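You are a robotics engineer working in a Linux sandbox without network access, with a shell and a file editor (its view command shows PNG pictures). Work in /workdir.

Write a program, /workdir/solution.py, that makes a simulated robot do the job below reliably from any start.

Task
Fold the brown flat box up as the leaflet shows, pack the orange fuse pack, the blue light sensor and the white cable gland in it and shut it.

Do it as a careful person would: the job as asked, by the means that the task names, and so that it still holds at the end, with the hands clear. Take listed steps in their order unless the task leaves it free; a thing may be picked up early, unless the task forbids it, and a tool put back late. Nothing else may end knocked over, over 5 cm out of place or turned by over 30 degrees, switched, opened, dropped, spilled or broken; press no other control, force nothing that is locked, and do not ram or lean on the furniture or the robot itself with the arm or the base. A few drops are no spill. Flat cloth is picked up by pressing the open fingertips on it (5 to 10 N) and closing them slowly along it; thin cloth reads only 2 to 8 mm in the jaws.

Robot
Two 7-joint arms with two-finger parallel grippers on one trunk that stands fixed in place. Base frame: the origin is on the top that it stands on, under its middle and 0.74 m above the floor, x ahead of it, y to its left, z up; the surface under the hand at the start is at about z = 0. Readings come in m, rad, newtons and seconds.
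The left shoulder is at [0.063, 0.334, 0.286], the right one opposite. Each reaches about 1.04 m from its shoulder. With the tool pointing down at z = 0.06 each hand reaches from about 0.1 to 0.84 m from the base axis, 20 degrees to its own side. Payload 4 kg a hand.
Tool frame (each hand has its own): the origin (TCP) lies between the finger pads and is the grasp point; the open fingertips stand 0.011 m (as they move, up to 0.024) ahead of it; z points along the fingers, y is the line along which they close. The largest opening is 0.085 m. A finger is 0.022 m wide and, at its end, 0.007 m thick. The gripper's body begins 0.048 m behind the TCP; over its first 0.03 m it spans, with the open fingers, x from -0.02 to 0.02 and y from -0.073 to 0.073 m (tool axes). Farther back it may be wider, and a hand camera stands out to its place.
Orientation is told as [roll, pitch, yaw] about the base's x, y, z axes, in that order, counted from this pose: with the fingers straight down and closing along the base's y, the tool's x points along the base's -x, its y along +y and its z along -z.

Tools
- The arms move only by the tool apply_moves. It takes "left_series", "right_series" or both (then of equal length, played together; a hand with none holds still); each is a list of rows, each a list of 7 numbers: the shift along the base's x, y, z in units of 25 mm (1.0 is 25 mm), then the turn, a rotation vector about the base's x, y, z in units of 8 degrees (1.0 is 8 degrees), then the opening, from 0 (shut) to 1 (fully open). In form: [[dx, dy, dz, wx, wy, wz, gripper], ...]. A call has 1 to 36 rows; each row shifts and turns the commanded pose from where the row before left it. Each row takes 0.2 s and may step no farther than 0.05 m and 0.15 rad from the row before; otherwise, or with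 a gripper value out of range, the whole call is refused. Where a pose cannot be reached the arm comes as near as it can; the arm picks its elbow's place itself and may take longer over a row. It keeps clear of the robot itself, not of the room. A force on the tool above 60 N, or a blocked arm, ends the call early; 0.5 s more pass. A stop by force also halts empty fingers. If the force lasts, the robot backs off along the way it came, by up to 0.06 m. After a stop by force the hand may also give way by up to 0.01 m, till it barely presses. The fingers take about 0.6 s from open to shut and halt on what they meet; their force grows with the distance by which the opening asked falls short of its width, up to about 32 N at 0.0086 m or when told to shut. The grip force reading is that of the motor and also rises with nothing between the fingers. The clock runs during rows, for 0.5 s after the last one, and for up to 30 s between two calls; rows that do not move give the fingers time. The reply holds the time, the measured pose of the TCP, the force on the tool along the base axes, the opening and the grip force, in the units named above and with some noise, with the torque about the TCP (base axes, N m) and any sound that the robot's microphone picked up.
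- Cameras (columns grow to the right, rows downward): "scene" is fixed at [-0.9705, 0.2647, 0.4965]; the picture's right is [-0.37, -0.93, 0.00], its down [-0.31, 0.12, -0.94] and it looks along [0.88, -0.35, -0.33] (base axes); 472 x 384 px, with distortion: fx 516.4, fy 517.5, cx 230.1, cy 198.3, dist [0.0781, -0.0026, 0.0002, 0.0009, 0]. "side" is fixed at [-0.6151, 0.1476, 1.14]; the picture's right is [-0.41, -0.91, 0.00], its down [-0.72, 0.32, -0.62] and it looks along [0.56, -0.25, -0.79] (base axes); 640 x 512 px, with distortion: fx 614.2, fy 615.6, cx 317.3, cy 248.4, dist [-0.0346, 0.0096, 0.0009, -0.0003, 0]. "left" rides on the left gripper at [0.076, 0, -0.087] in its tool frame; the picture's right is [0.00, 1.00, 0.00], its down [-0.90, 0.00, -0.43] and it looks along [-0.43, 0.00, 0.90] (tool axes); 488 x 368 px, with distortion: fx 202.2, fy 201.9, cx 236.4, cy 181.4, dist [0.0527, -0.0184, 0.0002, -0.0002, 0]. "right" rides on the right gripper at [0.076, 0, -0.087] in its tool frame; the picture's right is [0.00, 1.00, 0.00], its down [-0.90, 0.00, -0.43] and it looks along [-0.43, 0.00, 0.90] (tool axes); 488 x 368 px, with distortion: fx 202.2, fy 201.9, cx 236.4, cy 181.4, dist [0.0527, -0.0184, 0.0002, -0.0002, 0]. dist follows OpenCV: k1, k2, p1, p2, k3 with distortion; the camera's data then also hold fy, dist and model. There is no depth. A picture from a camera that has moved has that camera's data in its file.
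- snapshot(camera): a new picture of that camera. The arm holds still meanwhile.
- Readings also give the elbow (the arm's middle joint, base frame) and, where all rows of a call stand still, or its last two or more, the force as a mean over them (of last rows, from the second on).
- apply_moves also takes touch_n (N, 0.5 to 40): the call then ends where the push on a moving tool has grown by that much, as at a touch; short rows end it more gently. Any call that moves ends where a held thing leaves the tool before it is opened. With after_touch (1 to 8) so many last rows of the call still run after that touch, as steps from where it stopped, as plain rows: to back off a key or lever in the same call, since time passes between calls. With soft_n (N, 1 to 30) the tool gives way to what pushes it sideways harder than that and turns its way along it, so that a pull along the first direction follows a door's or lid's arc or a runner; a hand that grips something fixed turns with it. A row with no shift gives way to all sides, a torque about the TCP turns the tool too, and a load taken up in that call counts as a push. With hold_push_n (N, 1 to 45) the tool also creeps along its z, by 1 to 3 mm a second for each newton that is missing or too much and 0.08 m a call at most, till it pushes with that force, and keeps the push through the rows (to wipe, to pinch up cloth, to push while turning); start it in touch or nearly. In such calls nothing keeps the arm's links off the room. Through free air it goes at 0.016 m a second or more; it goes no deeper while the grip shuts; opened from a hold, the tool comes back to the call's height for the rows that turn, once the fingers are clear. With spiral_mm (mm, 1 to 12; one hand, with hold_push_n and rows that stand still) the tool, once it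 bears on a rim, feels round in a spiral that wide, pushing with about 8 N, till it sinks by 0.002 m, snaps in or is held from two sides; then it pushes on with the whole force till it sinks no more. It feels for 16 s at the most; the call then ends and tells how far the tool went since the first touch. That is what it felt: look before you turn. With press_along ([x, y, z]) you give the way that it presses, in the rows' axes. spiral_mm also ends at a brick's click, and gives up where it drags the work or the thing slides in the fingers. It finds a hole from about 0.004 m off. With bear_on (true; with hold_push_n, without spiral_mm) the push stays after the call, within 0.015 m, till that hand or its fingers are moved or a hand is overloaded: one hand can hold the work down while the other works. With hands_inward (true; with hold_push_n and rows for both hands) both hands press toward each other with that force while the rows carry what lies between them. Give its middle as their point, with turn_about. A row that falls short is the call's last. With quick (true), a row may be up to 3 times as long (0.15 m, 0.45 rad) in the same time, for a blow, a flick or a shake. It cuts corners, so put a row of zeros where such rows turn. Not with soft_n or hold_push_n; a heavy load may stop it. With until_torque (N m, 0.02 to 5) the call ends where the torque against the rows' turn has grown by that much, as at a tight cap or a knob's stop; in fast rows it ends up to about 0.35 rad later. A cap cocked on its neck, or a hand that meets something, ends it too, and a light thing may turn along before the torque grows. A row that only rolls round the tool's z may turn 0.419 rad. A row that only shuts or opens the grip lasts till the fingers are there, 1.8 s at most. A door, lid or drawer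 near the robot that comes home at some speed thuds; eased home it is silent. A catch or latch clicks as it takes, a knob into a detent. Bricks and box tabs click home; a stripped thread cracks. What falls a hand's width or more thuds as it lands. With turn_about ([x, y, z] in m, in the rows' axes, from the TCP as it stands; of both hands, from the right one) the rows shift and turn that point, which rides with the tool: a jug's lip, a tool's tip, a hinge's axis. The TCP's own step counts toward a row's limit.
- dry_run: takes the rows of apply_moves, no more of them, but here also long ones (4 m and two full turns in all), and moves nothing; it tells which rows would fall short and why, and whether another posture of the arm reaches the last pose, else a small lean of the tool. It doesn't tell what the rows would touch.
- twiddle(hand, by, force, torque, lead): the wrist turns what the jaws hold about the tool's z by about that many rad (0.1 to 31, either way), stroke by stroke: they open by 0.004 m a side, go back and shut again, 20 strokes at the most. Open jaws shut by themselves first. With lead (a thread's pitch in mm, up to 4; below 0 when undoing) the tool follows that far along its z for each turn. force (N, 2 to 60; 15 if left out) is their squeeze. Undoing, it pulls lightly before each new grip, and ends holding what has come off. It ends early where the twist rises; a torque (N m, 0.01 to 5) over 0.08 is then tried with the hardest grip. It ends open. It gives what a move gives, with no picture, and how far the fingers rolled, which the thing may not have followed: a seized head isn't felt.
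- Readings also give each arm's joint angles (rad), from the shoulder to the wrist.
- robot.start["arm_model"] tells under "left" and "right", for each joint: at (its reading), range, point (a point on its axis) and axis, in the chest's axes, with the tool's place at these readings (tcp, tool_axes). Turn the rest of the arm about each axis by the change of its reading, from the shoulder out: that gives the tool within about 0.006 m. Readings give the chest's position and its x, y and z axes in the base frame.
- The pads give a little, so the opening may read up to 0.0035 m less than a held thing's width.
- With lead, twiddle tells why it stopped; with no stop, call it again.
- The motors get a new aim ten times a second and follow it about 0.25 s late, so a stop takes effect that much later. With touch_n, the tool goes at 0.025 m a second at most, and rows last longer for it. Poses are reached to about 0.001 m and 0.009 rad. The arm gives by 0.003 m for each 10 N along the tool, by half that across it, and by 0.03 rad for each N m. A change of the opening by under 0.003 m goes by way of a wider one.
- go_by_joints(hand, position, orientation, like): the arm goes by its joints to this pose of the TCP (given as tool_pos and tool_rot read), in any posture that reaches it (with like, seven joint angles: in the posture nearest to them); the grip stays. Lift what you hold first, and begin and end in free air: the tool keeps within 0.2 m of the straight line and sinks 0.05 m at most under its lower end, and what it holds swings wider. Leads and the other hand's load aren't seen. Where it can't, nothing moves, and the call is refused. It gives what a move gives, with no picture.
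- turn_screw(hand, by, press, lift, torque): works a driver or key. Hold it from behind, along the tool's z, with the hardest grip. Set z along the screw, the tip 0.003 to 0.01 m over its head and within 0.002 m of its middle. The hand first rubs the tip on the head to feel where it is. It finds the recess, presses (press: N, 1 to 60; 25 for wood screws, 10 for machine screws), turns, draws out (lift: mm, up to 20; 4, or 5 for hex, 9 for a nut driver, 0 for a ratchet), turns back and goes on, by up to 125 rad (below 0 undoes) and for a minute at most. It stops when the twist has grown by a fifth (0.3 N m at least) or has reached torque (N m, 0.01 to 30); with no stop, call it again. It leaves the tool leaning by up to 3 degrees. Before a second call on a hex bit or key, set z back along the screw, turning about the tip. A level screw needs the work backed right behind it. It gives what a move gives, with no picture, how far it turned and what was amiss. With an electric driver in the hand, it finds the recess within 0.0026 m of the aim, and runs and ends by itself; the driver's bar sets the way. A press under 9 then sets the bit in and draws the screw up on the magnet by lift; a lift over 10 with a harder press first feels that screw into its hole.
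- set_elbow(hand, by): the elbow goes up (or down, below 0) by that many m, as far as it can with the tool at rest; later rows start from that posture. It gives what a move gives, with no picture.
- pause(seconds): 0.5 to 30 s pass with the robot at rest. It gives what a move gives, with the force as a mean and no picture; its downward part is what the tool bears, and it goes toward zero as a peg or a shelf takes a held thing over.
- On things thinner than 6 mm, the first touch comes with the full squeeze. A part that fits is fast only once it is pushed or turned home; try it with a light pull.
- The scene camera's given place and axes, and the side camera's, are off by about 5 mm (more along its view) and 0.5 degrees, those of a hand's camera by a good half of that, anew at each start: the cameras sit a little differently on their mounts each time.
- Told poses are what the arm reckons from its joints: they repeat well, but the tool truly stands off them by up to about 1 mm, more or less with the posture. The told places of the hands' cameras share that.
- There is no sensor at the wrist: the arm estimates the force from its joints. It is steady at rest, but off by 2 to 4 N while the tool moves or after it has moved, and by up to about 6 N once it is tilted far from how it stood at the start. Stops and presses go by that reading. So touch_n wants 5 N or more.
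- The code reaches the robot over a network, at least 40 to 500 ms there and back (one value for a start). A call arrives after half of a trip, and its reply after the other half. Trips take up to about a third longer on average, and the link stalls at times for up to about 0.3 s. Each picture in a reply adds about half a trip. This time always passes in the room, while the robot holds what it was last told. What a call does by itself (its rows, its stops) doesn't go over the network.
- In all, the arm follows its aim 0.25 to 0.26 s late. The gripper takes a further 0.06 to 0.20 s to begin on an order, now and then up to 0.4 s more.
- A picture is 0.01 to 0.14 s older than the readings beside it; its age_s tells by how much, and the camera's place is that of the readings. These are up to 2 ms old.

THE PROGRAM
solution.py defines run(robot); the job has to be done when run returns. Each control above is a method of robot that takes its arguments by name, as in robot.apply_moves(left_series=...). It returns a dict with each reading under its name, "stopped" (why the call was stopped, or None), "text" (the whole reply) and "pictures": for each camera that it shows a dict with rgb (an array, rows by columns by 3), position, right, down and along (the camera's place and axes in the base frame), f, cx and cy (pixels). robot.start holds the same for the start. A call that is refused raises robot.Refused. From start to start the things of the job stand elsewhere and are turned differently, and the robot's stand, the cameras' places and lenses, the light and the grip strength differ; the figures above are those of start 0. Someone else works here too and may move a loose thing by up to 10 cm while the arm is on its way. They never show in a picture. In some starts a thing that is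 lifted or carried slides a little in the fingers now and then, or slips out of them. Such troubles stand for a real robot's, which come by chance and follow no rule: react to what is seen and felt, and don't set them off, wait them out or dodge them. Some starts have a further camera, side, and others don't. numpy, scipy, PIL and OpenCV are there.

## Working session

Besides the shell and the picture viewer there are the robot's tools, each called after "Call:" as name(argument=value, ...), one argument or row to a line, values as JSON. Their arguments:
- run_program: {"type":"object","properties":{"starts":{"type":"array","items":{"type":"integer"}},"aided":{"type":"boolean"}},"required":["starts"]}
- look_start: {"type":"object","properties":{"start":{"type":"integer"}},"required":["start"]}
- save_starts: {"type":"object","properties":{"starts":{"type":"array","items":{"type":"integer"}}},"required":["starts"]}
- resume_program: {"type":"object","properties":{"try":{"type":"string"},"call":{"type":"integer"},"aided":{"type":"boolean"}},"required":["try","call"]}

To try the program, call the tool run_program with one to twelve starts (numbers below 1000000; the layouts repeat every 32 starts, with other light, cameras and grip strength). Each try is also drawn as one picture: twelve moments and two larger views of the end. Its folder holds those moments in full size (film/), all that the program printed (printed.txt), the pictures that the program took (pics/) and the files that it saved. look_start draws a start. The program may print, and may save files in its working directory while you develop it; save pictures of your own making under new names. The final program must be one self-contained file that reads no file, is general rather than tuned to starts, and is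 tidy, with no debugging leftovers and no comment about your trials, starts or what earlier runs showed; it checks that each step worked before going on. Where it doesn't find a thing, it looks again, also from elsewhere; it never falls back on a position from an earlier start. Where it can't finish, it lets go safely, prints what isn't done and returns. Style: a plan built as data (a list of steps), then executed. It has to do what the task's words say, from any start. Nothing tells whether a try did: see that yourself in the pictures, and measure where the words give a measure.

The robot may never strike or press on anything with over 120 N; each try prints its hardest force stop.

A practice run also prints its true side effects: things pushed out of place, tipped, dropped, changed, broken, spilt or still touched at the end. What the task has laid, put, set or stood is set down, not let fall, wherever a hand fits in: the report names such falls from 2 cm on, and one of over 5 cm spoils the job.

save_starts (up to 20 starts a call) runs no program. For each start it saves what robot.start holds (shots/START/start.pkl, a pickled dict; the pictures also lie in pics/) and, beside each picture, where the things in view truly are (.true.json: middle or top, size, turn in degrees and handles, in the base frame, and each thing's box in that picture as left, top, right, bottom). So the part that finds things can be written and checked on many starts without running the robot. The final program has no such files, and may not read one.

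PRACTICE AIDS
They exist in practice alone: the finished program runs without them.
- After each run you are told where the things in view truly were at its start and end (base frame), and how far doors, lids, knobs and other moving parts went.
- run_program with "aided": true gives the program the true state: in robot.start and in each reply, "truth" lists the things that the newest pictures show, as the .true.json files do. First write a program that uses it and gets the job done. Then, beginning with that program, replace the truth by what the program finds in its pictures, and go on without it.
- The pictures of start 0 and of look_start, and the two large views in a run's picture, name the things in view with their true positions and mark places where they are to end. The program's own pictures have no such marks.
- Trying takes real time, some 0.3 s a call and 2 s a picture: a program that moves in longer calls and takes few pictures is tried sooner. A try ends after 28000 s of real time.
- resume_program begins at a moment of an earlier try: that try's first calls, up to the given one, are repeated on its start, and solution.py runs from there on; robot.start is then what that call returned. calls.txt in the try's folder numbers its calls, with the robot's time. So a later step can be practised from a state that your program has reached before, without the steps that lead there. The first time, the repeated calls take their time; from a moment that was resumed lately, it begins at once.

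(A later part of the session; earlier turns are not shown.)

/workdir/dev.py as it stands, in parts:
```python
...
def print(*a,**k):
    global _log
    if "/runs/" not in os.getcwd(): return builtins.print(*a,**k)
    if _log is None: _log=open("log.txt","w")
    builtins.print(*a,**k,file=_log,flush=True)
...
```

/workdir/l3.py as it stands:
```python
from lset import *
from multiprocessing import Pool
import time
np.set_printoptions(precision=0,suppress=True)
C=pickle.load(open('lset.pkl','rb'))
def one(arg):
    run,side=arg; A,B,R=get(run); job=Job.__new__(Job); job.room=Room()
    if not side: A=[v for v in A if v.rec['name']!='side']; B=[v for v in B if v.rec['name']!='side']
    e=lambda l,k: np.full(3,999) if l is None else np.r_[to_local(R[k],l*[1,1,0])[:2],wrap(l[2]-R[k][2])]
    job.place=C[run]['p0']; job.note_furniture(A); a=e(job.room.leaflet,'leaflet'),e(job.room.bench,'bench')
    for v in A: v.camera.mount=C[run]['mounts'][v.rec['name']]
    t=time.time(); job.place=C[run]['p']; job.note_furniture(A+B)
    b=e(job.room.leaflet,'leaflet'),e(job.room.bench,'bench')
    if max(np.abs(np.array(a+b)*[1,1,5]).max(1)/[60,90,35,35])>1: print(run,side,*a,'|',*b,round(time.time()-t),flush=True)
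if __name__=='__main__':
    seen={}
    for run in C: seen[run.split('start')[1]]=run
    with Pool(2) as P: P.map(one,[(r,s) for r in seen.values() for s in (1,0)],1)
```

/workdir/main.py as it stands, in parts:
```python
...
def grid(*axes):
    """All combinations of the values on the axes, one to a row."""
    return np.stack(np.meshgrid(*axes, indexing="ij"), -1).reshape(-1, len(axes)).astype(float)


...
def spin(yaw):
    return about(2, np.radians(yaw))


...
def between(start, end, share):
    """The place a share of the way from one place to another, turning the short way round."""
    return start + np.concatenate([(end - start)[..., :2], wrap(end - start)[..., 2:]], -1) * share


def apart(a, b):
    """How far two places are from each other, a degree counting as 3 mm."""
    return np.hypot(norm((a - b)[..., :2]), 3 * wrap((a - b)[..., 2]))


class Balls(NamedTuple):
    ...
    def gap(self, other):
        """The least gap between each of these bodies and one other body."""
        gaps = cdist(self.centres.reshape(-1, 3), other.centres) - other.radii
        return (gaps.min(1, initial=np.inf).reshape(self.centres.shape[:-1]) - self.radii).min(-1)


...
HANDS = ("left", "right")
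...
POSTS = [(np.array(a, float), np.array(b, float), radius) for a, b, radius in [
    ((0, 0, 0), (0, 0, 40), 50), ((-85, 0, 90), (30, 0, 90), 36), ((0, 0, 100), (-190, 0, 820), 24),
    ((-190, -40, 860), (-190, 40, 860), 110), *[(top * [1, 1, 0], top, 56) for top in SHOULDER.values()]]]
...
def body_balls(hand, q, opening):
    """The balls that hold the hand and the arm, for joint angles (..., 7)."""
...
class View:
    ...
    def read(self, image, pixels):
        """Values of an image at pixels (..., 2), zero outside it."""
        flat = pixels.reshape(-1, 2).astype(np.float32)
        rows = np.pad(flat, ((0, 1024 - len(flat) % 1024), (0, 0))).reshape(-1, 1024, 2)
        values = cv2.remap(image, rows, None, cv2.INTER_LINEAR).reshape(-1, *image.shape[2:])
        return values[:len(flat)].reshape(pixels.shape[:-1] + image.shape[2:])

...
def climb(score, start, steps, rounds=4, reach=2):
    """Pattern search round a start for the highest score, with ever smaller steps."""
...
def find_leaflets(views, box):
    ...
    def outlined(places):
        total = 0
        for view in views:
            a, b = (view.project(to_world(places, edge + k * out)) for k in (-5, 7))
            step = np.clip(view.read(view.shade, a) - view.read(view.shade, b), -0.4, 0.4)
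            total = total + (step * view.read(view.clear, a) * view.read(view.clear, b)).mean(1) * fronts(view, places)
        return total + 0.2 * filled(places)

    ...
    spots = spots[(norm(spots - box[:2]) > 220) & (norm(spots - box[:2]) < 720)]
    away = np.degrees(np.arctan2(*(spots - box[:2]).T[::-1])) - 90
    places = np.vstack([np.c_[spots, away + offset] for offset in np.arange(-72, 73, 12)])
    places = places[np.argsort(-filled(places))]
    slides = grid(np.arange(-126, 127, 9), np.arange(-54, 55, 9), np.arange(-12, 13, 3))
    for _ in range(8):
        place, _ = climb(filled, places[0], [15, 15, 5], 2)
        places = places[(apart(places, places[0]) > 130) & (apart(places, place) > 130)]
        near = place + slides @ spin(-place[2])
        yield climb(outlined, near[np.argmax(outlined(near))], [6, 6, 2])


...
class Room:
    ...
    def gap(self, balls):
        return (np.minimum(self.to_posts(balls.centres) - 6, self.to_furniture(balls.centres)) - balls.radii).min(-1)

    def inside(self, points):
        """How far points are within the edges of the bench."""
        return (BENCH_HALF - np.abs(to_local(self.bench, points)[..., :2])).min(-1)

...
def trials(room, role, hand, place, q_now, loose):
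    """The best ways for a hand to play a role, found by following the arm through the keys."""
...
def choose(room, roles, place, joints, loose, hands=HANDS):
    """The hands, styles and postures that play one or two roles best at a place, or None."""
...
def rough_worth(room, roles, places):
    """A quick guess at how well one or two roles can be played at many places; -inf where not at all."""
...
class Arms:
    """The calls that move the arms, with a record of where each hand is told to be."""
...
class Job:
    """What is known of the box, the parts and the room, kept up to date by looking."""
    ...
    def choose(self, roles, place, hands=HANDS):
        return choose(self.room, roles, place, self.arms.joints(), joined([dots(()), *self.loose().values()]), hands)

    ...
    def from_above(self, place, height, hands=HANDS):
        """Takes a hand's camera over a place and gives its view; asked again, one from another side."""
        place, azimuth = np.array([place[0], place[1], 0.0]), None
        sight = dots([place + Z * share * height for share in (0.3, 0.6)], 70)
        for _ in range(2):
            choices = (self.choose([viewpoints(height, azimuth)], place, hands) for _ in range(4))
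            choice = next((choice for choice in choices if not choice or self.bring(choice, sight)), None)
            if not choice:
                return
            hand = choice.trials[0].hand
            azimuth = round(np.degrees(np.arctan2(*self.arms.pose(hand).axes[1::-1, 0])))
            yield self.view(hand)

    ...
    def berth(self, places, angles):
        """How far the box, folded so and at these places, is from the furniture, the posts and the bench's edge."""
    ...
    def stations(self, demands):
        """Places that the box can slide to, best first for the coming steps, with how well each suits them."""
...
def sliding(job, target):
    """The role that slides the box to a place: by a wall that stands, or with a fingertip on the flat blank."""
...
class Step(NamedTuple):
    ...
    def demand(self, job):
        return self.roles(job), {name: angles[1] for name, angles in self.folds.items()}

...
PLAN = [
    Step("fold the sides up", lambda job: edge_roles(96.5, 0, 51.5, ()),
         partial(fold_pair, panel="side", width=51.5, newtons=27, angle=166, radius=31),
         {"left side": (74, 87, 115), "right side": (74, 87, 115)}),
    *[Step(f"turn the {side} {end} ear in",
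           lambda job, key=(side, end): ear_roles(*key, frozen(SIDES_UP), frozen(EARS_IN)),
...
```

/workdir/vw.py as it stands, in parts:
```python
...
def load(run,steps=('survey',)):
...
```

```bash
cd /workdir && python3 - <<'E'
p='src/3_vision.py'; s=open(p).read()
s=s.replace('''        near = place + slides @ spin(-place[2])
        yield climb(outlined, near[np.argmax(outlined(near))], [6, 6, 2])
''','''        for _ in range(2):
            near = place + slides @ spin(-place[2])
            place, worth = climb(outlined, near[np.argmax(outlined(near))], [6, 6, 2])
        yield place, worth
''')
open(p,'w').write(s)
E
./build; cat > q8.py <<'E'
from l3 import *
for a in (('071_start149',0),('066_start21',0),('071_start136',1)): one(a)
E
OMP_NUM_THREADS=1 python3 q8.py &
cat > d104.py <<'E'
import pickle,main,time
from main import *
np.set_printoptions(precision=2,suppress=True,linewidth=200)
S=pickle.load(open('runs/071_start104/st/462.pkl','rb'))
job=Job.__new__(Job); job.__dict__.update(S['job']); job.arms=Arms.__new__(Arms); job.arms.__dict__.update(S['arms']); job.room.dead_ends=[]
print(job.place,job.angles,job.room.leaflet,job.room.bench,job.berth(job.place[None],job.angles))
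dem=[PLAN[15].demand(job)]
t=time.time(); places,w=job.stations(dem); print(len(places),time.time()-t)
for k in range(60):
    if not len(places): break
    t=time.time(); there=job.choose(dem[0][0],places[0]); sl=there and job.choose([sliding(job,places[0])],job.place)
    print('  ',k,places[0],there and round(there.ease,2),sl and (round(sl.ease,2),round(sl.trials[0].cost,2),sl.trials[0].hand),round(time.time()-t,1))
    places = places[apart(places, places[0]) > 45]
E
OMP_NUM_THREADS=1 python3 d104.py; wait
```

```text
[ 154.18  142.37 -161.12] {'left side': 87, 'right side': 87, 'left back ear': np.float64(93.75), 'right back ear': 86, 'left front ear': np.float64(98.25), 'right front ear': 86, 'front wall': 90, 'wall top': 90, 'inner wall': 90, 'left wing': 98, 'right wing': 98, 'flap': np.float64(70.5), 'back wall': 37} [-203.95 -256.15 -282.13] [ -59.98 -245.73 -270.13] [18.88]
0 1.3726050853729248
071_start149 0 [ 403. -483. -178.] [ 388.    2. -179.] | [-52. -58. -22.] [-20.  -6.   1.] 13
066_start21 0 [ 340. -378.  -39.] [ 46. -65. -17.] | [-22. -25.  -3.] [-4. -7. -0.] 12
```

```bash
cd /workdir && cat > d104b.py <<'E'
import pickle,main,time
from main import *
np.set_printoptions(precision=2,suppress=True,linewidth=200)
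S=pickle.load(open('runs/071_start104/st/462.pkl','rb'))
job=Job.__new__(Job); job.__dict__.update(S['job']); job.arms=Arms.__new__(Arms); job.arms.__dict__.update(S['arms']); job.room.dead_ends=[]
roles,folds=PLAN[15].demand(job)
places=grid(np.arange(-400,300,30),np.arange(-880,400,30),np.arange(-180,180,15)).astype(float)
places=places[job.room.inside(places*[1,1,0])>90]; print(len(places))
places=places[job.berth(places,job.angles)>0]; print(len(places))
ok=places[job.berth(places,{**job.angles,**folds})>0]; print(len(ok))
w=rough_worth(job.room,roles,ok); ok,w=ok[np.isfinite(w)],w[np.isfinite(w)]; print(len(ok))
ok=ok[np.argsort(-w)]
for k in range(30):
    if not len(ok): break
    there=job.choose(roles,ok[0]); print(ok[0],there and round(there.ease,2), [round(job.berth(between(job.place,ok[:1],s),job.angles)[0]) for s in (.12,.25,.37,.5,.62,.75,.87,1)])
    ok=ok[apart(ok,ok[0])>70]
print(POSTS)
E
OMP_NUM_THREADS=1 python3 d104b.py; grep -E "^==|bring.*\), \(" runs/071_start136/log.txt | cut -c1-90 | tail -12
```

```text
15984
2312
2242
86
[ 20. 170. -90.] 0.97 [28, 28, 9, -16, -17, -4, 12, 6]
[ 140. -520.  135.] 0.98 [13, -7, -59, -30, -59, -26, -33, 23]
[  80.  140. -105.] 0.92 [23, 30, 27, 16, 8, 0, 2, 3]
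[ 170. -520.  165.] 0.83 [19, 0, -32, -48, -61, -55, -40, 5]
[ -40. -580. -165.] 0.89 [-7, -49, -56, -50, -17, -44, -15, 27]
[ 140. -580.  150.] 0.82 [14, -19, -61, -53, -36, -43, -17, 25]
[ 80. 170. -75.] 0.71 [22, 16, -3, -16, -22, -21, -13, 2]
[  50. -550. -135.] 0.52 [-1, -51, -5, -59, -4, -33, -44, 27]
[ 170. -460.  120.] 0.63 [12, 2, -47, -52, -44, -58, -46, 1]
[  50. -580.  135.] 0.38 [5, -22, -50, -56, -13, -43, -25, 59]
[ -10. -520. -150.] 0.34 [-1, -45, -32, -56, -36, -5, -59, 7]
[  20. -610. -150.] 0.17 [-6, -51, -39, -60, 10, -61, 2, 89]
[-310.  170.    0.] 0.26 [11, -5, -8, -8, -48, -19, 27, 2]
[  80. -520.  120.] 0.25 [2, -21, -54, -61, -50, -7, -39, 9]
[-220.  200.  -30.] 0.39 [17, -20, 2, 2, -32, -59, -47, 8]
[ 170. -580. -180.] 0.37 [13, -14, -17, -41, -36, -65, 13, 23]
[-220.  260.  165.] None [-16, -28, -34, -42, -36, -27, -2, 26]
[-280.  230. -180.] None [-19, -36, -30, -43, -41, -32, -3, 9]
[ 80. 170.  90.] 0.09 [-3, -28, -32, -29, -28, -40, -18, 6]
[-100. -580. -180.] 0.17 [-8, -40, -46, -37, -25, -52, -42, 2]
[ -10. -550.  120.] 0.02 [-7, -38, -37, -32, -23, -46, -26, 16]
[(array([0., 0., 0.]), array([ 0.,  0., 40.]), 50), (array([-85.,   0.,  90.]), array([30.,  0., 90.]), 36), (array([  0.,   0., 100.]), array([-190.,    0.,  820.]), 24), (array([-190.,  -40.,  860.]), array([-190.,   40.,  860.]), 110), (array([ 60., 330.,   0.]), array([ 60. , 330. , 285.8]), 56), (array([  60., -330.,    0.]), array([  60. , -330. ,  285.8]), 56)]
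== 8 see that the right back ear is still in call 335 t738 wall 1229
== 9 fold the lid's wings call 337 t738 wall 1233
  bring ease 0.78 box [  18.  199. -160.] [('r', 9, 0.19, 'z', [0.0, -0.42, -0.91], 'x', [
== 10 fold the lid's flap call 375 t826 wall 1371
  bring ease 1.00 box [  17.  205. -162.] [('l', 0, 0.07, 'z', [-0.26, 0.0, -0.97], 'x', [
== 11 fold the back wall up call 403 t880 wall 1462
== 12 pack the orange fuse pack call 418 t919 wall 1523
== 13 pack the blue light sensor call 434 t961 wall 1579
== 14 pack the white cable gland call 449 t993 wall 1623
== 15 shut the lid call 463 t1018 wall 1658
  bring ease 0.90 box [ -47.  160. -110.] [('l', 2, 0.11, 'z', [-0.21, -0.41, -0.89], 'x',
== end 16 call 499 t1111 wall 1801
```

```bash
cd /workdir; ./seg 071_start101 2 200 175 | grep -vE "go_by|snaps|bring" | head -70
```

```text
== 2 turn the right back ear in call 227 t544 wall 896
 fit True n142 sh0.66 d0.5 moved [-2.1 0.9 0.8] err [-1.5 2.3 0.3]
 #232 t562 l[-37.9 -0.4 119.8] w0 F[-1 -1 -0] r[126.1 105.9 114.8] w0 F[-0 -0 -0]
 #233 t563 l[-38.2 -0.2 74.3] w0 F[ 0 -2 2]
 #234 t566 l[-38.1 -0.6 18.8] w0 F[ 0 -2 3]
 #235 t568 l[-38.1 -0.3 3.3] w0 F[-0 -1 3]
 #236 t569 l[-38.7 0.1 2.6] w0 F[-3 -1 12]
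 #237 t570 l[-38.6 0 2.4] w0 F[-3 -0 16]
 #238 t571 l[-38.6 0.1 2.4] w0 F[-2 -0 19]
 #239 t572 (lF[-2 -0 19]) r[124.8 105.9 69.5] w0 F[-0 -1 -0]
 #240 t574 r[127.7 107.1 46.9] w0 F[-0 -0 2] !! stopped in row 8 (right hand): the force on the tool changed by as much as was asked; the commanded pose now lies on the row's 
>> turn the right back ear in: stopped in row 8 (right hand): the force on the tool changed by as much as was asked; the commanded pose now lies on the row's line, as far alon
 #241 t577 r[126.5 106 124.7] w0 F[ 0 -1 -1]
 #242 t580 l[-36.7 0.5 124.8] w0 F[-1 -1 1]
 hinges {'rbe': (-16, -23.6)} lead 1025
 hinges {'rbe': (-16, -23.6)} lead 1036
 fit True n161 sh0.71 d0.5 moved [-0.4 -0.4 -0.1] err [-0.9 1.9 0.1]
 hinges {'rbe': (-16, -23.6)} lead 947
 hinges {'rbe': (-16, -23.6)} lead 960
 fit True n231 sh0.73 d0.4 moved [ 0.1 -0.1 -0 ] err [-0.8 1.9 0.1]
 check False
>> turn the right back ear in: not yet as it should be
 fit True n145 sh0.68 d0.5 moved [ 0.1 -0 0.1] err [-0.7 1.8 0.2]
 #251 t597 l[-37.1 0.5 119.8] w0 F[0 0 1] r[127 105.3 114.6] w0 F[ 1 -0 -1]
 #252 t598 l[-37.2 -0.3 74.8] w0 F[ 0 -2 -0]
 #253 t602 l[-36.7 0.1 18.2] w0 F[ 0 -0 0]
 #254 t603 l[-37.9 0.6 3.3] w0 F[-1 -3 3]
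 #255 t604 l[-37.5 0.2 2.7] w0 F[-2 1 11]
 #256 t605 l[-37.4 0.2 2.7] w0 F[-1 1 14]
 #257 t606 l[-37.4 0.2 2.6] w0 F[-1 1 15]
 #258 t607 (lF[-1 1 15]) r[125.9 106.5 70 ] w0 F[-0 -1 0]
 #259 t609 r[127 106.1 46.4] w0 F[2 0 4] !! stopped in row 8 (right hand): the force on the tool changed by as much as was asked; the commanded pose now lies on the row's line
>> turn the right back ear in: stopped in row 8 (right hand): the force on the tool changed by as much as was asked; the commanded pose now lies on the row's line, as far alon
 #260 t612 r[126.1 106 124.6] w0 F[ 0 -1 -0]
 #261 t615 l[-37.1 0.1 123.7] w0 F[ 0 -2 1]
 hinges {'rbe': (-16, -24.1)} lead 1009
 hinges {'rbe': (-16, -24.1)} lead 1027
 fit True n156 sh0.69 d0.5 moved [-0.3 -0.7 -0 ] err [-1 2.1 0.2]
 hinges {'rbe': (-16, -24.1)} lead 936
 hinges {'rbe': (-16, -24.1)} lead 965
 fit True n224 sh0.71 d0.5 moved [ 0.1 -0.1 -0 ] err [-0.9 2 0.2]
 check False
>> turn the right back ear in: not yet as it should be
 #267 t628 l[-104.8 -0.1 116.1] w36 F[-0 -0 1]
 fit True n96 sh0.75 d1.6 moved [ 3 -0.9 -0.6] err [ 2.1 1.1 -0.4]
 #269 t630 l[-102.7 3 116.1] w36 F[-0 -0 -0]
 #270 t631 l[-99.8 3 70.9] w36 F[2 0 0]
 #271 t634 l[-97.9 3.2 22.8] w36 F[-1 -1 2]
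 #272 t635 l[-97.7 3.1 21.7] w3 F[-1 -1 2]
 #273 t638 l[-97.6 1.6 21.7] w3 F[ 1 -2 1] X=244 Y=-197 yaw=-50
 #274 t639 l[-98 2 22.2] w28 F[ 2 -1 1]
 #275 t641 l[-101.8 2 116 ] w28 F[ 1 -1 1]
 fit True n80 sh0.73 d0.9 moved [0.4 0.4 0.1] err [2.5 2.5 0.7]
 #277 t643 l[-102 2 115.1] w0 F[ 1 -1 0]
 fit True n236 sh0.72 d0.3 moved [-3.6 -1 -0.5] err [-1.1 1.5 0.2]
 #282 t662 l[-32.2 -15 121 ] w0 F[-0 -2 1] r[126.9 106 115.1] w0 F[-0 -0 -0]
 #283 t663 l[-32.5 -14.9 76 ] w0 F[-0 0 2]
 #284 t666 l[-32 -15 19.1] w0 F[-1 -1 0]
 #285 t668 l[-31.8 -15.2 5 ] w0 F[-2 -1 5]
 #286 t669 l[-31.9 -15.2 4.8] w0 F[-2 1 11]
 #287 t670 l[-31.9 -15.2 4.7] w0 F[-3 -0 14]
 #288 t670 l[-31.8 -15.2 4.7] w0 F[-3 -0 14]
 #289 t671 l[-31.9 -15.2 4.7] w0 F[-1 -1 15]
 #290 t673 (lF[-1 -1 15]) r[126.2 106 69.6] w0 F[ 0 0 -0]
 #291 t675 r[127.7 105.9 45.6] w0 F[-0 -1 3] !! stopped in row 8 (right hand): the force on the tool changed by as much as was asked; the commanded pose now lies on the row's 
>> turn the right back ear in: stopped in row 8 (right hand): the force on the tool changed by as much as was asked; the commanded pose now lies on the row's line, as far alon
 #292 t677 r[126.3 104.5 124.5] w0 F[ 0 0 -1]
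 #293 t680 l[-32.7 -15.3 124.6] w0 F[ 2 -2 -0]
 hinges {'rbe': (0, -24.2)} lead 1
 hinges {'rbe': (0, -24.2)} lead 1
```

```bash
cd /workdir && ./seg 071_start118 1 200 250 | grep -vE "snaps" | head -40
```

```text
== 1 turn the left back ear in call 67 t150 wall 300
 bring ease 0.93 box [ 271 67 -179] [('l', 92, 0.07, 'z', [-0.22, 0.13, -0.97], 'x', [0.8, -0.5, -0.3]), ('r', 8, 0.27, 'z', [0.28, 0.45, -0.85], 'x', [-0.1, 0.9, 0.4])]
 #68 t154 go_by l[ 32.2 -15.9 120.7] w0 F[-0 2 -0]
 #69 t158 go_by r[-134.9 110.7 114.8] w0 F[ 0 -2 2]
 fit True n208 sh0.78 d0.4 moved [0.1 0.5 0.1] err [-1.8 1.5 0.1]
 #72 t159 l[ 32.2 -15.9 120.8] w0 F[-0 1 0] r[-135.5 109.2 114.7] w0 F[-0 -1 1]
 #73 t160 l[ 31.8 -16.4 76.2] w0 F[ 0 1 -1]
 #74 t163 l[ 31.5 -16.3 19.9] w0 F[-1 0 1]
 #75 t164 l[ 32.1 -16.2 5.2] w0 F[-0 2 4]
 #76 t165 l[ 32.1 -16.2 4.9] w0 F[-0 -2 13]
 #77 t166 l[ 32.1 -16.1 4.9] w0 F[-0 -1 17]
 #78 t167 (lF[ 0 -2 17]) r[-135.3 109.8 70 ] w0 F[ 0 -3 1]
 #79 t170 (lF[ 0 -2 17]) r[-135.3 109.8 13.5] w0 F[ 1 -1 2]
 #80 t174 r[-67 112.9 36.6] w0 F[ 1 -1 2] !! stopped in row 18 (left hand): the force on the tool passed its limit at 60 N (the readings are from after the stop); the commanded pose is now the measured one ls=92 lbe=62 X=229 Y=-133
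>> turn the left back ear in: stopped in row 18 (left hand): the force on the tool passed its limit at 60 N (the readings are from after the stop); the commanded pose is now the measured one
 #81 t177 r[-68.1 114.1 124.5] w0 F[ 1 -1 0] ls=87 lbe=36 Y=-131
 #82 t180 l[ 24.4 -3.5 124.4] w0 F[0 1 2]
 hinges {'lbe': (33, 36.4)} lead 274
 hinges {'lbe': (33, 36.4)} lead 273
 fit True n191 sh0.82 d0.7 moved [-13.4 14.2 0.2] err [-2.2 1.7 0.3]
 bring ease 1.00 box [ 251 68 -179] [('r', 76, 0.01, 'z', [0.0, 0.0, -1.0], 'x', [-0.5, -0.9, 0.0])]
 #85 t183 go_by r[-93.6 70 238.8] w0 F[ 0 -1 0]
 hinges {'lbe': (33, 36.4)} lead 355
 hinges {'lbe': (33, 36.4)} lead 355
 fit True n307 sh0.84 d0.5 moved [ 0.3 -0 -0.1] err [-1.9 1.7 0.2]
 check False
>> turn the left back ear in: not yet as it should be
 bring ease 1.00 box [ 251 68 -179] [('r', 89, 0.16, 'z', [-0.23, 0.39, -0.89], 'x', [0.4, -0.8, -0.5]), ('l', 8, 0.28, 'z', [0.28, 0.45, -0.85], 'x', [-0.1, 0.9, 0.4])]
 #87 t187 go_by l[-23.1 -70.6 91 ] w0 F[-0 1 0]
 #88 t189 go_by l[-124 -69.4 93.7] w0 F[1 1 2]
 #89 t191 go_by l[-135.4 109.4 115.4] w0 F[-2 2 2]
 #90 t194 go_by r[-35.7 100.6 222.1] w0 F[-3 -1 1]
 #91 t202 go_by r[ 18.9 -27.4 122.8] w0 F[-1 -0 -1]
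 fit True n169 sh0.89 d0.5 moved [ 1.8 -2.1 -0.1] err [-0.2 -0.4 0.1]
 #94 t203 l[-137.1 112.2 115.3] w0 F[0 1 2] r[ 17.9 -25.8 123.1] w0 F[-1 -0 0]
 #95 t204 r[ 17.4 -25.1 77.6] w0 F[0 0 1]
 #96 t207 r[ 18 -25.4 21.6] w0 F[-1 -0 2]
 #97 t208 r[ 17.9 -25.8 7.4] w0 F[ 0 -1 6]
 #98 t209 r[ 17.8 -25.8 7.1] w0 F[ 1 -1 18]
 #99 t211 l[-137.1 112 70.3] w0 F[0 1 2] (rF[ 0 -1 18])
```

```bash
cd /workdir && grep -E "^==|>>|hinges|check" runs/071_start101/log.txt | cut -c1-120 | head -60; ./seg 071_start101 0 300 175 | grep -vE "go_by|snaps|bring|fit" | tail -42
```

```text
== 0 fold the sides up call 16 t41 wall 71
  hinges {'ls': (86, 87.0), 'rs': (86, 90.7)} lead 1481
  hinges {'ls': (86, 87.0), 'rs': (86, 90.7)} lead 1481
  check True
== 1 turn the left back ear in call 147 t342 wall 589
  hinges {'lbe': (88, 86.4)} lead 907
  hinges {'lbe': (88, 86.4)} lead 907
  check True
== 2 turn the right back ear in call 227 t544 wall 896
>> turn the right back ear in: stopped in row 8 (right hand): the force on the tool changed by as much as was asked; the
  hinges {'rbe': (-16, -23.6)} lead 1025
  hinges {'rbe': (-16, -23.6)} lead 1036
  hinges {'rbe': (-16, -23.6)} lead 947
  hinges {'rbe': (-16, -23.6)} lead 960
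  check False
>> turn the right back ear in: not yet as it should be
>> turn the right back ear in: stopped in row 8 (right hand): the force on the tool changed by as much as was asked; the
  hinges {'rbe': (-16, -24.1)} lead 1009
  hinges {'rbe': (-16, -24.1)} lead 1027
  hinges {'rbe': (-16, -24.1)} lead 936
  hinges {'rbe': (-16, -24.1)} lead 965
  check False
>> turn the right back ear in: not yet as it should be
>> turn the right back ear in: stopped in row 8 (right hand): the force on the tool changed by as much as was asked; the
  hinges {'rbe': (0, -24.2)} lead 1
  hinges {'rbe': (0, -24.2)} lead 1
  hinges {'rbe': (142, -24.2)} lead 2
  hinges {'rbe': (142, -24.2)} lead 2
  hinges {'rbe': (28, -24.2)} lead 4
  hinges {'rbe': (28, -24.2)} lead 4
  check False
>> turn the right back ear in: not yet as it should be
>> turn the right back ear in: stopped in row 8 (right hand): the force on the tool changed by as much as was asked; the
  hinges {'rbe': (142, -24.6)} lead 80
  hinges {'rbe': (142, -24.6)} lead 80
  hinges {'rbe': (142, -24.6)} lead 98
  hinges {'rbe': (142, -24.6)} lead 96
  hinges {'rbe': (142, -24.6)} lead 103
  hinges {'rbe': (142, -24.6)} lead 103
  check False
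>> turn the right back ear in: not yet as it should be
>> turn the right back ear in: stopped in row 7 (right hand): the force on the tool changed by as much as was asked; the
  hinges {'rbe': (142, -25.1)} lead 86
  hinges {'rbe': (142, -25.1)} lead 88
  hinges {'rbe': (142, -25.1)} lead 119
  hinges {'rbe': (142, -25.1)} lead 118
  hinges {'rbe': (142, -25.1)} lead 165
  hinges {'rbe': (142, -25.1)} lead 163
  check False
>> turn the right back ear in: not yet as it should be
>> turn the right back ear in: stopped in row 7 (right hand): the force on the tool changed by as much as was asked; the
  hinges {'rbe': (-16, -24.2)} lead 377
  hinges {'rbe': (-16, -24.2)} lead 377
  hinges {'rbe': (2, -24.2)} lead 433
  hinges {'rbe': (2, -24.2)} lead 430
  check False
>> turn the right back ear in: not yet as it should be
  hinges {'rbe': (100, 92.6)} lead 437
  hinges {'rbe': (100, 92.6)} lead 416
  check True
 #80 t190 l[ 64.6 -78 8.8] w0 F[1 1 8]
 #81 t191 l[ 64.7 -78 8.6] w0 F[ 2 1 12]
 #82 t192 l[ 64.7 -78 8.6] w0 F[ 3 -0 12]
 #83 t193 l[ 64.7 -78 8.6] w0 F[ 3 0 14]
 #84 t197 l[ 66.1 -80.7 8.5] w0 F[ 2 4 12] X=67 Y=-143 yaw=-8
 #85 t199 l[ 69.2 -81.8 124.2] w0 F[1 1 3]
 #90 t206 l[ 66 28 121.7] w0 F[1 0 4]
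 #91 t207 l[66.7 28.2 76.2] w0 F[ 1 -0 3]
 #92 t210 l[66.2 28.3 20.6] w0 F[ 1 -0 4]
 #93 t212 l[66.3 28 6 ] w0 F[ 2 -1 6]
 #94 t213 l[66.3 28 5.9] w0 F[ 2 1 11]
 #95 t214 l[66.3 28 5.9] w0 F[ 1 1 15]
 #96 t217 l[72.3 10.7 5.8] w0 F[ 0 3 13] X=69 Y=-231 yaw=-11
 #97 t219 l[ 70.7 10.3 121.4] w0 F[ 1 -1 2]
 #101 t223 l[ 73.7 -10.1 124.6] w0 F[ 3 -1 4]
 #102 t224 l[ 73.5 -10.3 78.5] w0 F[ 2 -3 3]
 #103 t227 l[ 74 -10.2 23 ] w0 F[2 1 4]
 #104 t229 l[ 73.9 -11.1 8.9] w0 F[1 0 8]
 #105 t230 l[ 73.8 -11 8.7] w0 F[ 1 1 10]
 #106 t230 l[ 73.8 -11.1 8.6] w0 F[ 2 2 13]
 #107 t232 l[71.6 0.2 8.7] w0 F[ 5 -5 12] X=65 Y=-202
 #108 t234 l[ 71.9 2.9 123.7] w0 F[ 2 -1 3] Y=-200
 #129 t294 l[-170.5 -5.1 115.2] w0 F[-0 -2 2] r[163.3 0.9 117.7] w0 F[ 2 -1 -0]
 #130 t295 l[-171 -5 70.3] w0 F[-1 -1 1] r[162.6 1.4 72.8] w0 F[-1 1 -0]
 #131 t298 l[-170.9 -5.4 6.3] w0 F[0 0 0] r[162.9 1 9.2] w0 F[-0 0 1]
 #132 t300 l[-158 -5.2 -0.2] w0 F[-19 -2 2] r[157.5 2.1 2 ] w0 F[19 0 1] X=58 Y=-198
 #133 t302 l[-158.1 -4.8 -0 ] w0 F[-24 -2 1] r[157.4 2.1 1.9] w0 F[25 1 1]
 #134 t306 l[-146.9 -4.6 32.2] w0 F[-22 2 13] r[145.9 1.6 33.6] w0 F[24 2 13] ls=40 rs=39
 #135 t308 pause (lF[-22 2 13]) (rF[24 2 14])
 #136 t310 l[-169.8 -6.2 29.9] w0 F[ 0 -2 1] r[161.4 0.1 32.5] w0 F[-1 -1 -1] ls=18 rs=18 X=62
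 #137 t312 l[-155 -5.8 3.2] w0 F[-8 -2 3] r[155 -0.3 4.6] w0 F[9 0 2] ls=21 X=56
 #138 t317 l[-80.2 -3.9 22.6] w0 F[-15 4 22] (rF[9 0 1]) ls=143 lfe=-9 lbe=-12 yaw=-9
 #139 t323 pause (lF[-11 1 15]) (rF[ 9 -0 1]) ls=150 lfe=-35 lbe=-36
 #140 t325 l[-113.2 -4.1 31.1] w0 F[ 1 -1 1] ls=87 lfe=-14 lbe=-14 X=52
 #141 t326 l[-109 -5 2.3] w0 F[-10 -2 2] (rF[ 9 -1 2]) ls=95 rs=20 X=57
 #142 t331 (lF[-7 -4 2]) r[77.4 -2.5 22.4] w0 F[20 2 29] rs=146 rfe=-43 rbe=-12 X=59
 #143 t337 pause (rF[8 2 7]) rs=159 rfe=-66 rbe=-66
 #144 t339 r[112.2 -3.7 33.8] w0 F[-0 -1 1] rs=91 rfe=-32 rbe=-31 X=65
 #145 t342 l[-137.2 -3.1 115.5] w0 F[-0 -0 1] r[122.4 -3.8 117.6] w0 F[-1 -1 -1] ls=87
 hinges {'ls': (86, 87.0), 'rs': (86, 90.7)} lead 1481
 hinges {'ls': (86, 87.0), 'rs': (86, 90.7)} lead 1481
 check True
```

```bash
cd /workdir && ls runs/071_start118/film | head -20; sed -n 78,82p runs/071_start118/calls.txt | cut -c1-400; python3 - <<'E'
import pickle,main
from main import *
np.set_printoptions(precision=2,suppress=True,linewidth=200)
rec=pickle.load(open('runs/071_start118/views.pkl','rb'))
for r in rec:
    if 69<=r['call']<=84:
        q={h:np.array(r['readings'][h+'_joint angles']) for h in HANDS}
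        b={h:body_balls(h,q[h],0) for h in HANDS}
        print(r['call'],q,b['left'].gap(b['right']),r['readings']['left_elbow'],r['readings']['right_elbow'])
E
grep -c "passed its limit" runs/0{57,63,66,69,71}*/{log,printed}.txt 2>/dev/null | grep -v ":0"
```

```text
00_0s.png
01_40s.png
02_78s.png
03_115s.png
04_167s.png
05_238s.png
06_372s.png
07_522s.png
08_679s.png
09_794s.png
10_930s.png
11_1040s.png
78 167.2 s apply_moves
79 170.1 s apply_moves
80 174.3 s apply_moves
81 176.7 s apply_moves
82 179.8 s apply_moves
70 {'left': array([ 1.4 ,  0.48, -0.  ,  1.85,  0.33,  0.67,  2.  ]), 'right': array([ 0.48,  0.64, -0.04,  1.74,  0.31,  1.28, -2.17])} 87.27414711607884 [0.099, 0.139, 0.659] [0.284, -0.219, 0.624]
71 {'left': array([ 1.4 ,  0.48, -0.  ,  1.85,  0.33,  0.67,  2.  ]), 'right': array([ 0.48,  0.64, -0.04,  1.74,  0.31,  1.28, -2.17])} 87.27414711607884 [0.099, 0.139, 0.659] [0.284, -0.219, 0.624]
83 {'left': array([ 1.37,  0.47, -0.04,  1.84,  0.34,  0.7 ,  1.99]), 'right': array([ 0.61,  0.52, -0.02,  1.94,  0.24,  1.21, -2.26])} 70.92088195752363 [0.1029, 0.1432, 0.6602] [0.234, -0.215, 0.6509]
84 {'left': array([ 1.37,  0.47, -0.04,  1.84,  0.34,  0.7 ,  1.99]), 'right': array([ 0.61,  0.52, -0.02,  1.94,  0.24,  1.21, -2.26])} 70.92088195752363 [0.1029, 0.1432, 0.6602] [0.234, -0.215, 0.6509]
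runs/063_start2/log.txt:2
runs/063_start2/printed.txt:1
runs/069_start86/printed.txt:3
runs/071_start118/log.txt:2
runs/071_start118/printed.txt:1
```

```bash
cd /workdir && cat src/2_arms.py
```

```text
# ---------------------------------------------------------------- the arms

HANDS = ("left", "right")
OTHER = {"left": "right", "right": "left"}
UPPER_ARM, FOREARM, WRIST_TO_TCP = 420.8, 314.4, 309.5
SHOULDER = {"left": np.array([60, 330, 285.8]), "right": np.array([60, -330, 285.8])}
JOINT_SIGN = {"left": np.array([-1, 1, 1, 1, 1, 1, 1]), "right": np.array([1, 1, -1, 1, -1, 1, -1])}
JOINT_LOW = np.array([-3.054, -2.199, -3.054, 0.035, -3.054, -2.042, -3.054])
JOINT_HIGH = np.array([3.054, 2.199, 3.054, 2.531, 3.054, 2.042, 3.054])
FLANGE = np.diag([-1.0, -1, 1])
TOOL_DOWN = np.diag([-1.0, 1, -1])
OPEN = 85.0
CAMERA_AT = np.array([76.0, 0, -87])
POSTS = [(np.array(a, float), np.array(b, float), radius) for a, b, radius in [
    ((0, 0, 0), (0, 0, 40), 50), ((-85, 0, 90), (30, 0, 90), 36), ((0, 0, 100), (-190, 0, 820), 24),
    ((-190, -40, 860), (-190, 40, 860), 110), *[(top * [1, 1, 0], top, 56) for top in SHOULDER.values()]]]


class Pose(NamedTuple):
    """Where the TCP is, the tool's axes, and the opening."""
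    point: np.ndarray
    axes: np.ndarray
    opening: float

    def at(self, place):
        return Pose(to_world(place, self.point[None])[0], spin(place[2]) @ self.axes, self.opening)

    def shifted(self, by):
        return self._replace(point=self.point + by)


def tip_ahead(opening):
    """How far the fingertips stand ahead of the TCP."""
    return np.sqrt(57.5 ** 2 - (37 - (OPEN - opening) / 2) ** 2) - 33


def tip_at(point, axes, opening=0.0, offset=(0, 0, 0)):
    """The pose that puts the middle of the fingertips, or a tool point that far from it, at a point."""
    return Pose(np.asarray(point, float) - axes @ (offset + Z * tip_ahead(opening)), axes, float(opening))


def tip_of(pose, offset=(0, 0, 0)):
    return pose.point + pose.axes @ (offset + Z * tip_ahead(pose.opening))


def facing(camera):
    """Tool axes with the fingers straight down and the camera on the given side."""
    camera = unit(camera)
    return np.array([camera, np.cross(-Z, camera), -Z]).T


def lean(toward, angle):
    """The rotation that tips an upright hand's wrist toward a level direction."""
    return turn(np.cross(Z, toward), angle)


def hand_balls(opening):
    """Balls (x, y, z, radius) in the tool frame that hold the hand; the first four are the pads."""
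    half, tip = opening / 2, tip_ahead(opening)
    fingers = [(half + 2, tip - 9, 10), (half + 3, tip - 26, 11), (half * 0.8 + 14, tip - 48, 16),
               (half * 0.45 + 28, -40, 17), (half * 0.2 + 44, -60, 19), (28, -66, 22)]
    balls = [(0, side * y, z, r) for y, z, r in fingers for side in (-1, 1)]
    balls += [(0, 0, -62, 20), (0, 0, -108, 42), (0, 0, -145, 43), (84, 0, -100, 25), (56, 0, -108, 18),
              (-40, 0, -102, 23), (62, -25, -165, 25), (62, 25, -165, 25), (0, 0, -195, 45), (0, 0, -250, 47)]
    return np.array(balls, float)


def links(hand, q):
    """Elbow, wrist, TCP, tool axes and the joints' axes for joint angles (..., 7)."""
    angles = q * JOINT_SIGN[hand]
    R, axes, ahead = np.eye(3), [], []
    for i in range(7):
        R = R @ about(2 - i % 2, angles[..., i])
        axes.append(R[..., 2 - i % 2] * JOINT_SIGN[hand][i])
        ahead.append(R[..., 2])
    elbow = SHOULDER[hand] + UPPER_ARM * ahead[1]
    wrist = elbow + FOREARM * ahead[3]
    return elbow, wrist, wrist + WRIST_TO_TCP * ahead[5], R @ FLANGE, np.stack(axes, -2)


def elbow_for(hand, wrist, swing):
    """The elbow for a wrist point, swung by so many degrees from its highest place."""
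    reach = np.clip(norm(wrist - SHOULDER[hand]), 110, UPPER_ARM + FOREARM - 0.01)[..., None]
    way = unit(wrist - SHOULDER[hand])
    along = (UPPER_ARM ** 2 - FOREARM ** 2 + reach ** 2) / (2 * reach)
    up = unit(Z - way * way[..., 2:])
    swing = np.asarray(swing, float)[..., None]
    out = cos(swing) * up + sin(swing) * np.cross(way, up)
    return SHOULDER[hand] + along * way + np.sqrt(np.maximum(UPPER_ARM ** 2 - along ** 2, 0)) * out


def postures(hand, points, axes, swing, flip):
    """Joint angles that reach poses, each with its swing of the elbow and its way of bending the wrist."""
    wrist = points - WRIST_TO_TCP * axes[..., 2]
    elbow = elbow_for(hand, wrist, swing)

    def aim(v, sign=1):
        return np.arctan2(sign * v[:, 1], sign * v[:, 0]), sign * np.arccos(np.clip(v[:, 2], -1, 1))

    t1, t2 = aim(unit(elbow - SHOULDER[hand]))
    R = about(2, t1) @ about(1, t2)
    t3, t4 = aim(np.einsum("nji,nj->ni", R, unit(wrist - elbow)))
    rest = flipped(R @ about(2, t3) @ about(1, t4)) @ axes @ FLANGE
    t5, t6 = aim(rest[..., 2], flip)
    t7 = np.arctan2(flip * rest[:, 2, 1], -flip * rest[:, 2, 0])
    return np.stack([t1, t2, t3, t4, t5, t6, t7], -1) * JOINT_SIGN[hand]


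def follow(hand, q, points, axes, share):
    """Joint angles after a share of the way to poses; the arm turns its joints as little as it can."""
    elbow, wrist, tcp, now, spins = links(hand, q)
    pivots = np.stack([np.broadcast_to(SHOULDER[hand], elbow.shape)] * 3 + [elbow] + [wrist] * 3, -2)
    effect = np.concatenate([np.cross(spins, tcp[..., None, :] - pivots) / 1000, spins], -1)
    miss = np.concatenate([(points - tcp) / 1000, rotvec(axes @ flipped(now))], -1)
    return q + share * (effect @ np.linalg.solve(flipped(effect) @ effect + 1e-5 * np.eye(6), miss[..., None]))[..., 0]


def arm_balls(hand, elbow, wrist):
    """Balls along the upper arm (the first four) and the forearm."""
    upper = SHOULDER[hand] + (elbow - SHOULDER[hand])[..., None, :] * np.linspace(0.4, 1, 4)[:, None]
    fore = elbow[..., None, :] + (wrist - elbow)[..., None, :] * np.linspace(0.25, 1, 4)[:, None]
    return np.concatenate([upper, fore], -2), np.array([52, 48, 54, 60, 50, 44, 48, 54.0])


def body_balls(hand, q, opening):
    """The balls that hold the hand and the arm, for joint angles (..., 7)."""
    elbow, wrist, tcp, axes, _ = links(hand, q)
    balls = hand_balls(opening)
    centres, radii = arm_balls(hand, elbow, wrist)
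    palm = tcp[..., None, :] + balls[:, :3] @ flipped(axes)
    return Balls(np.concatenate([palm, centres], -2), np.r_[balls[:, 3], radii])
```

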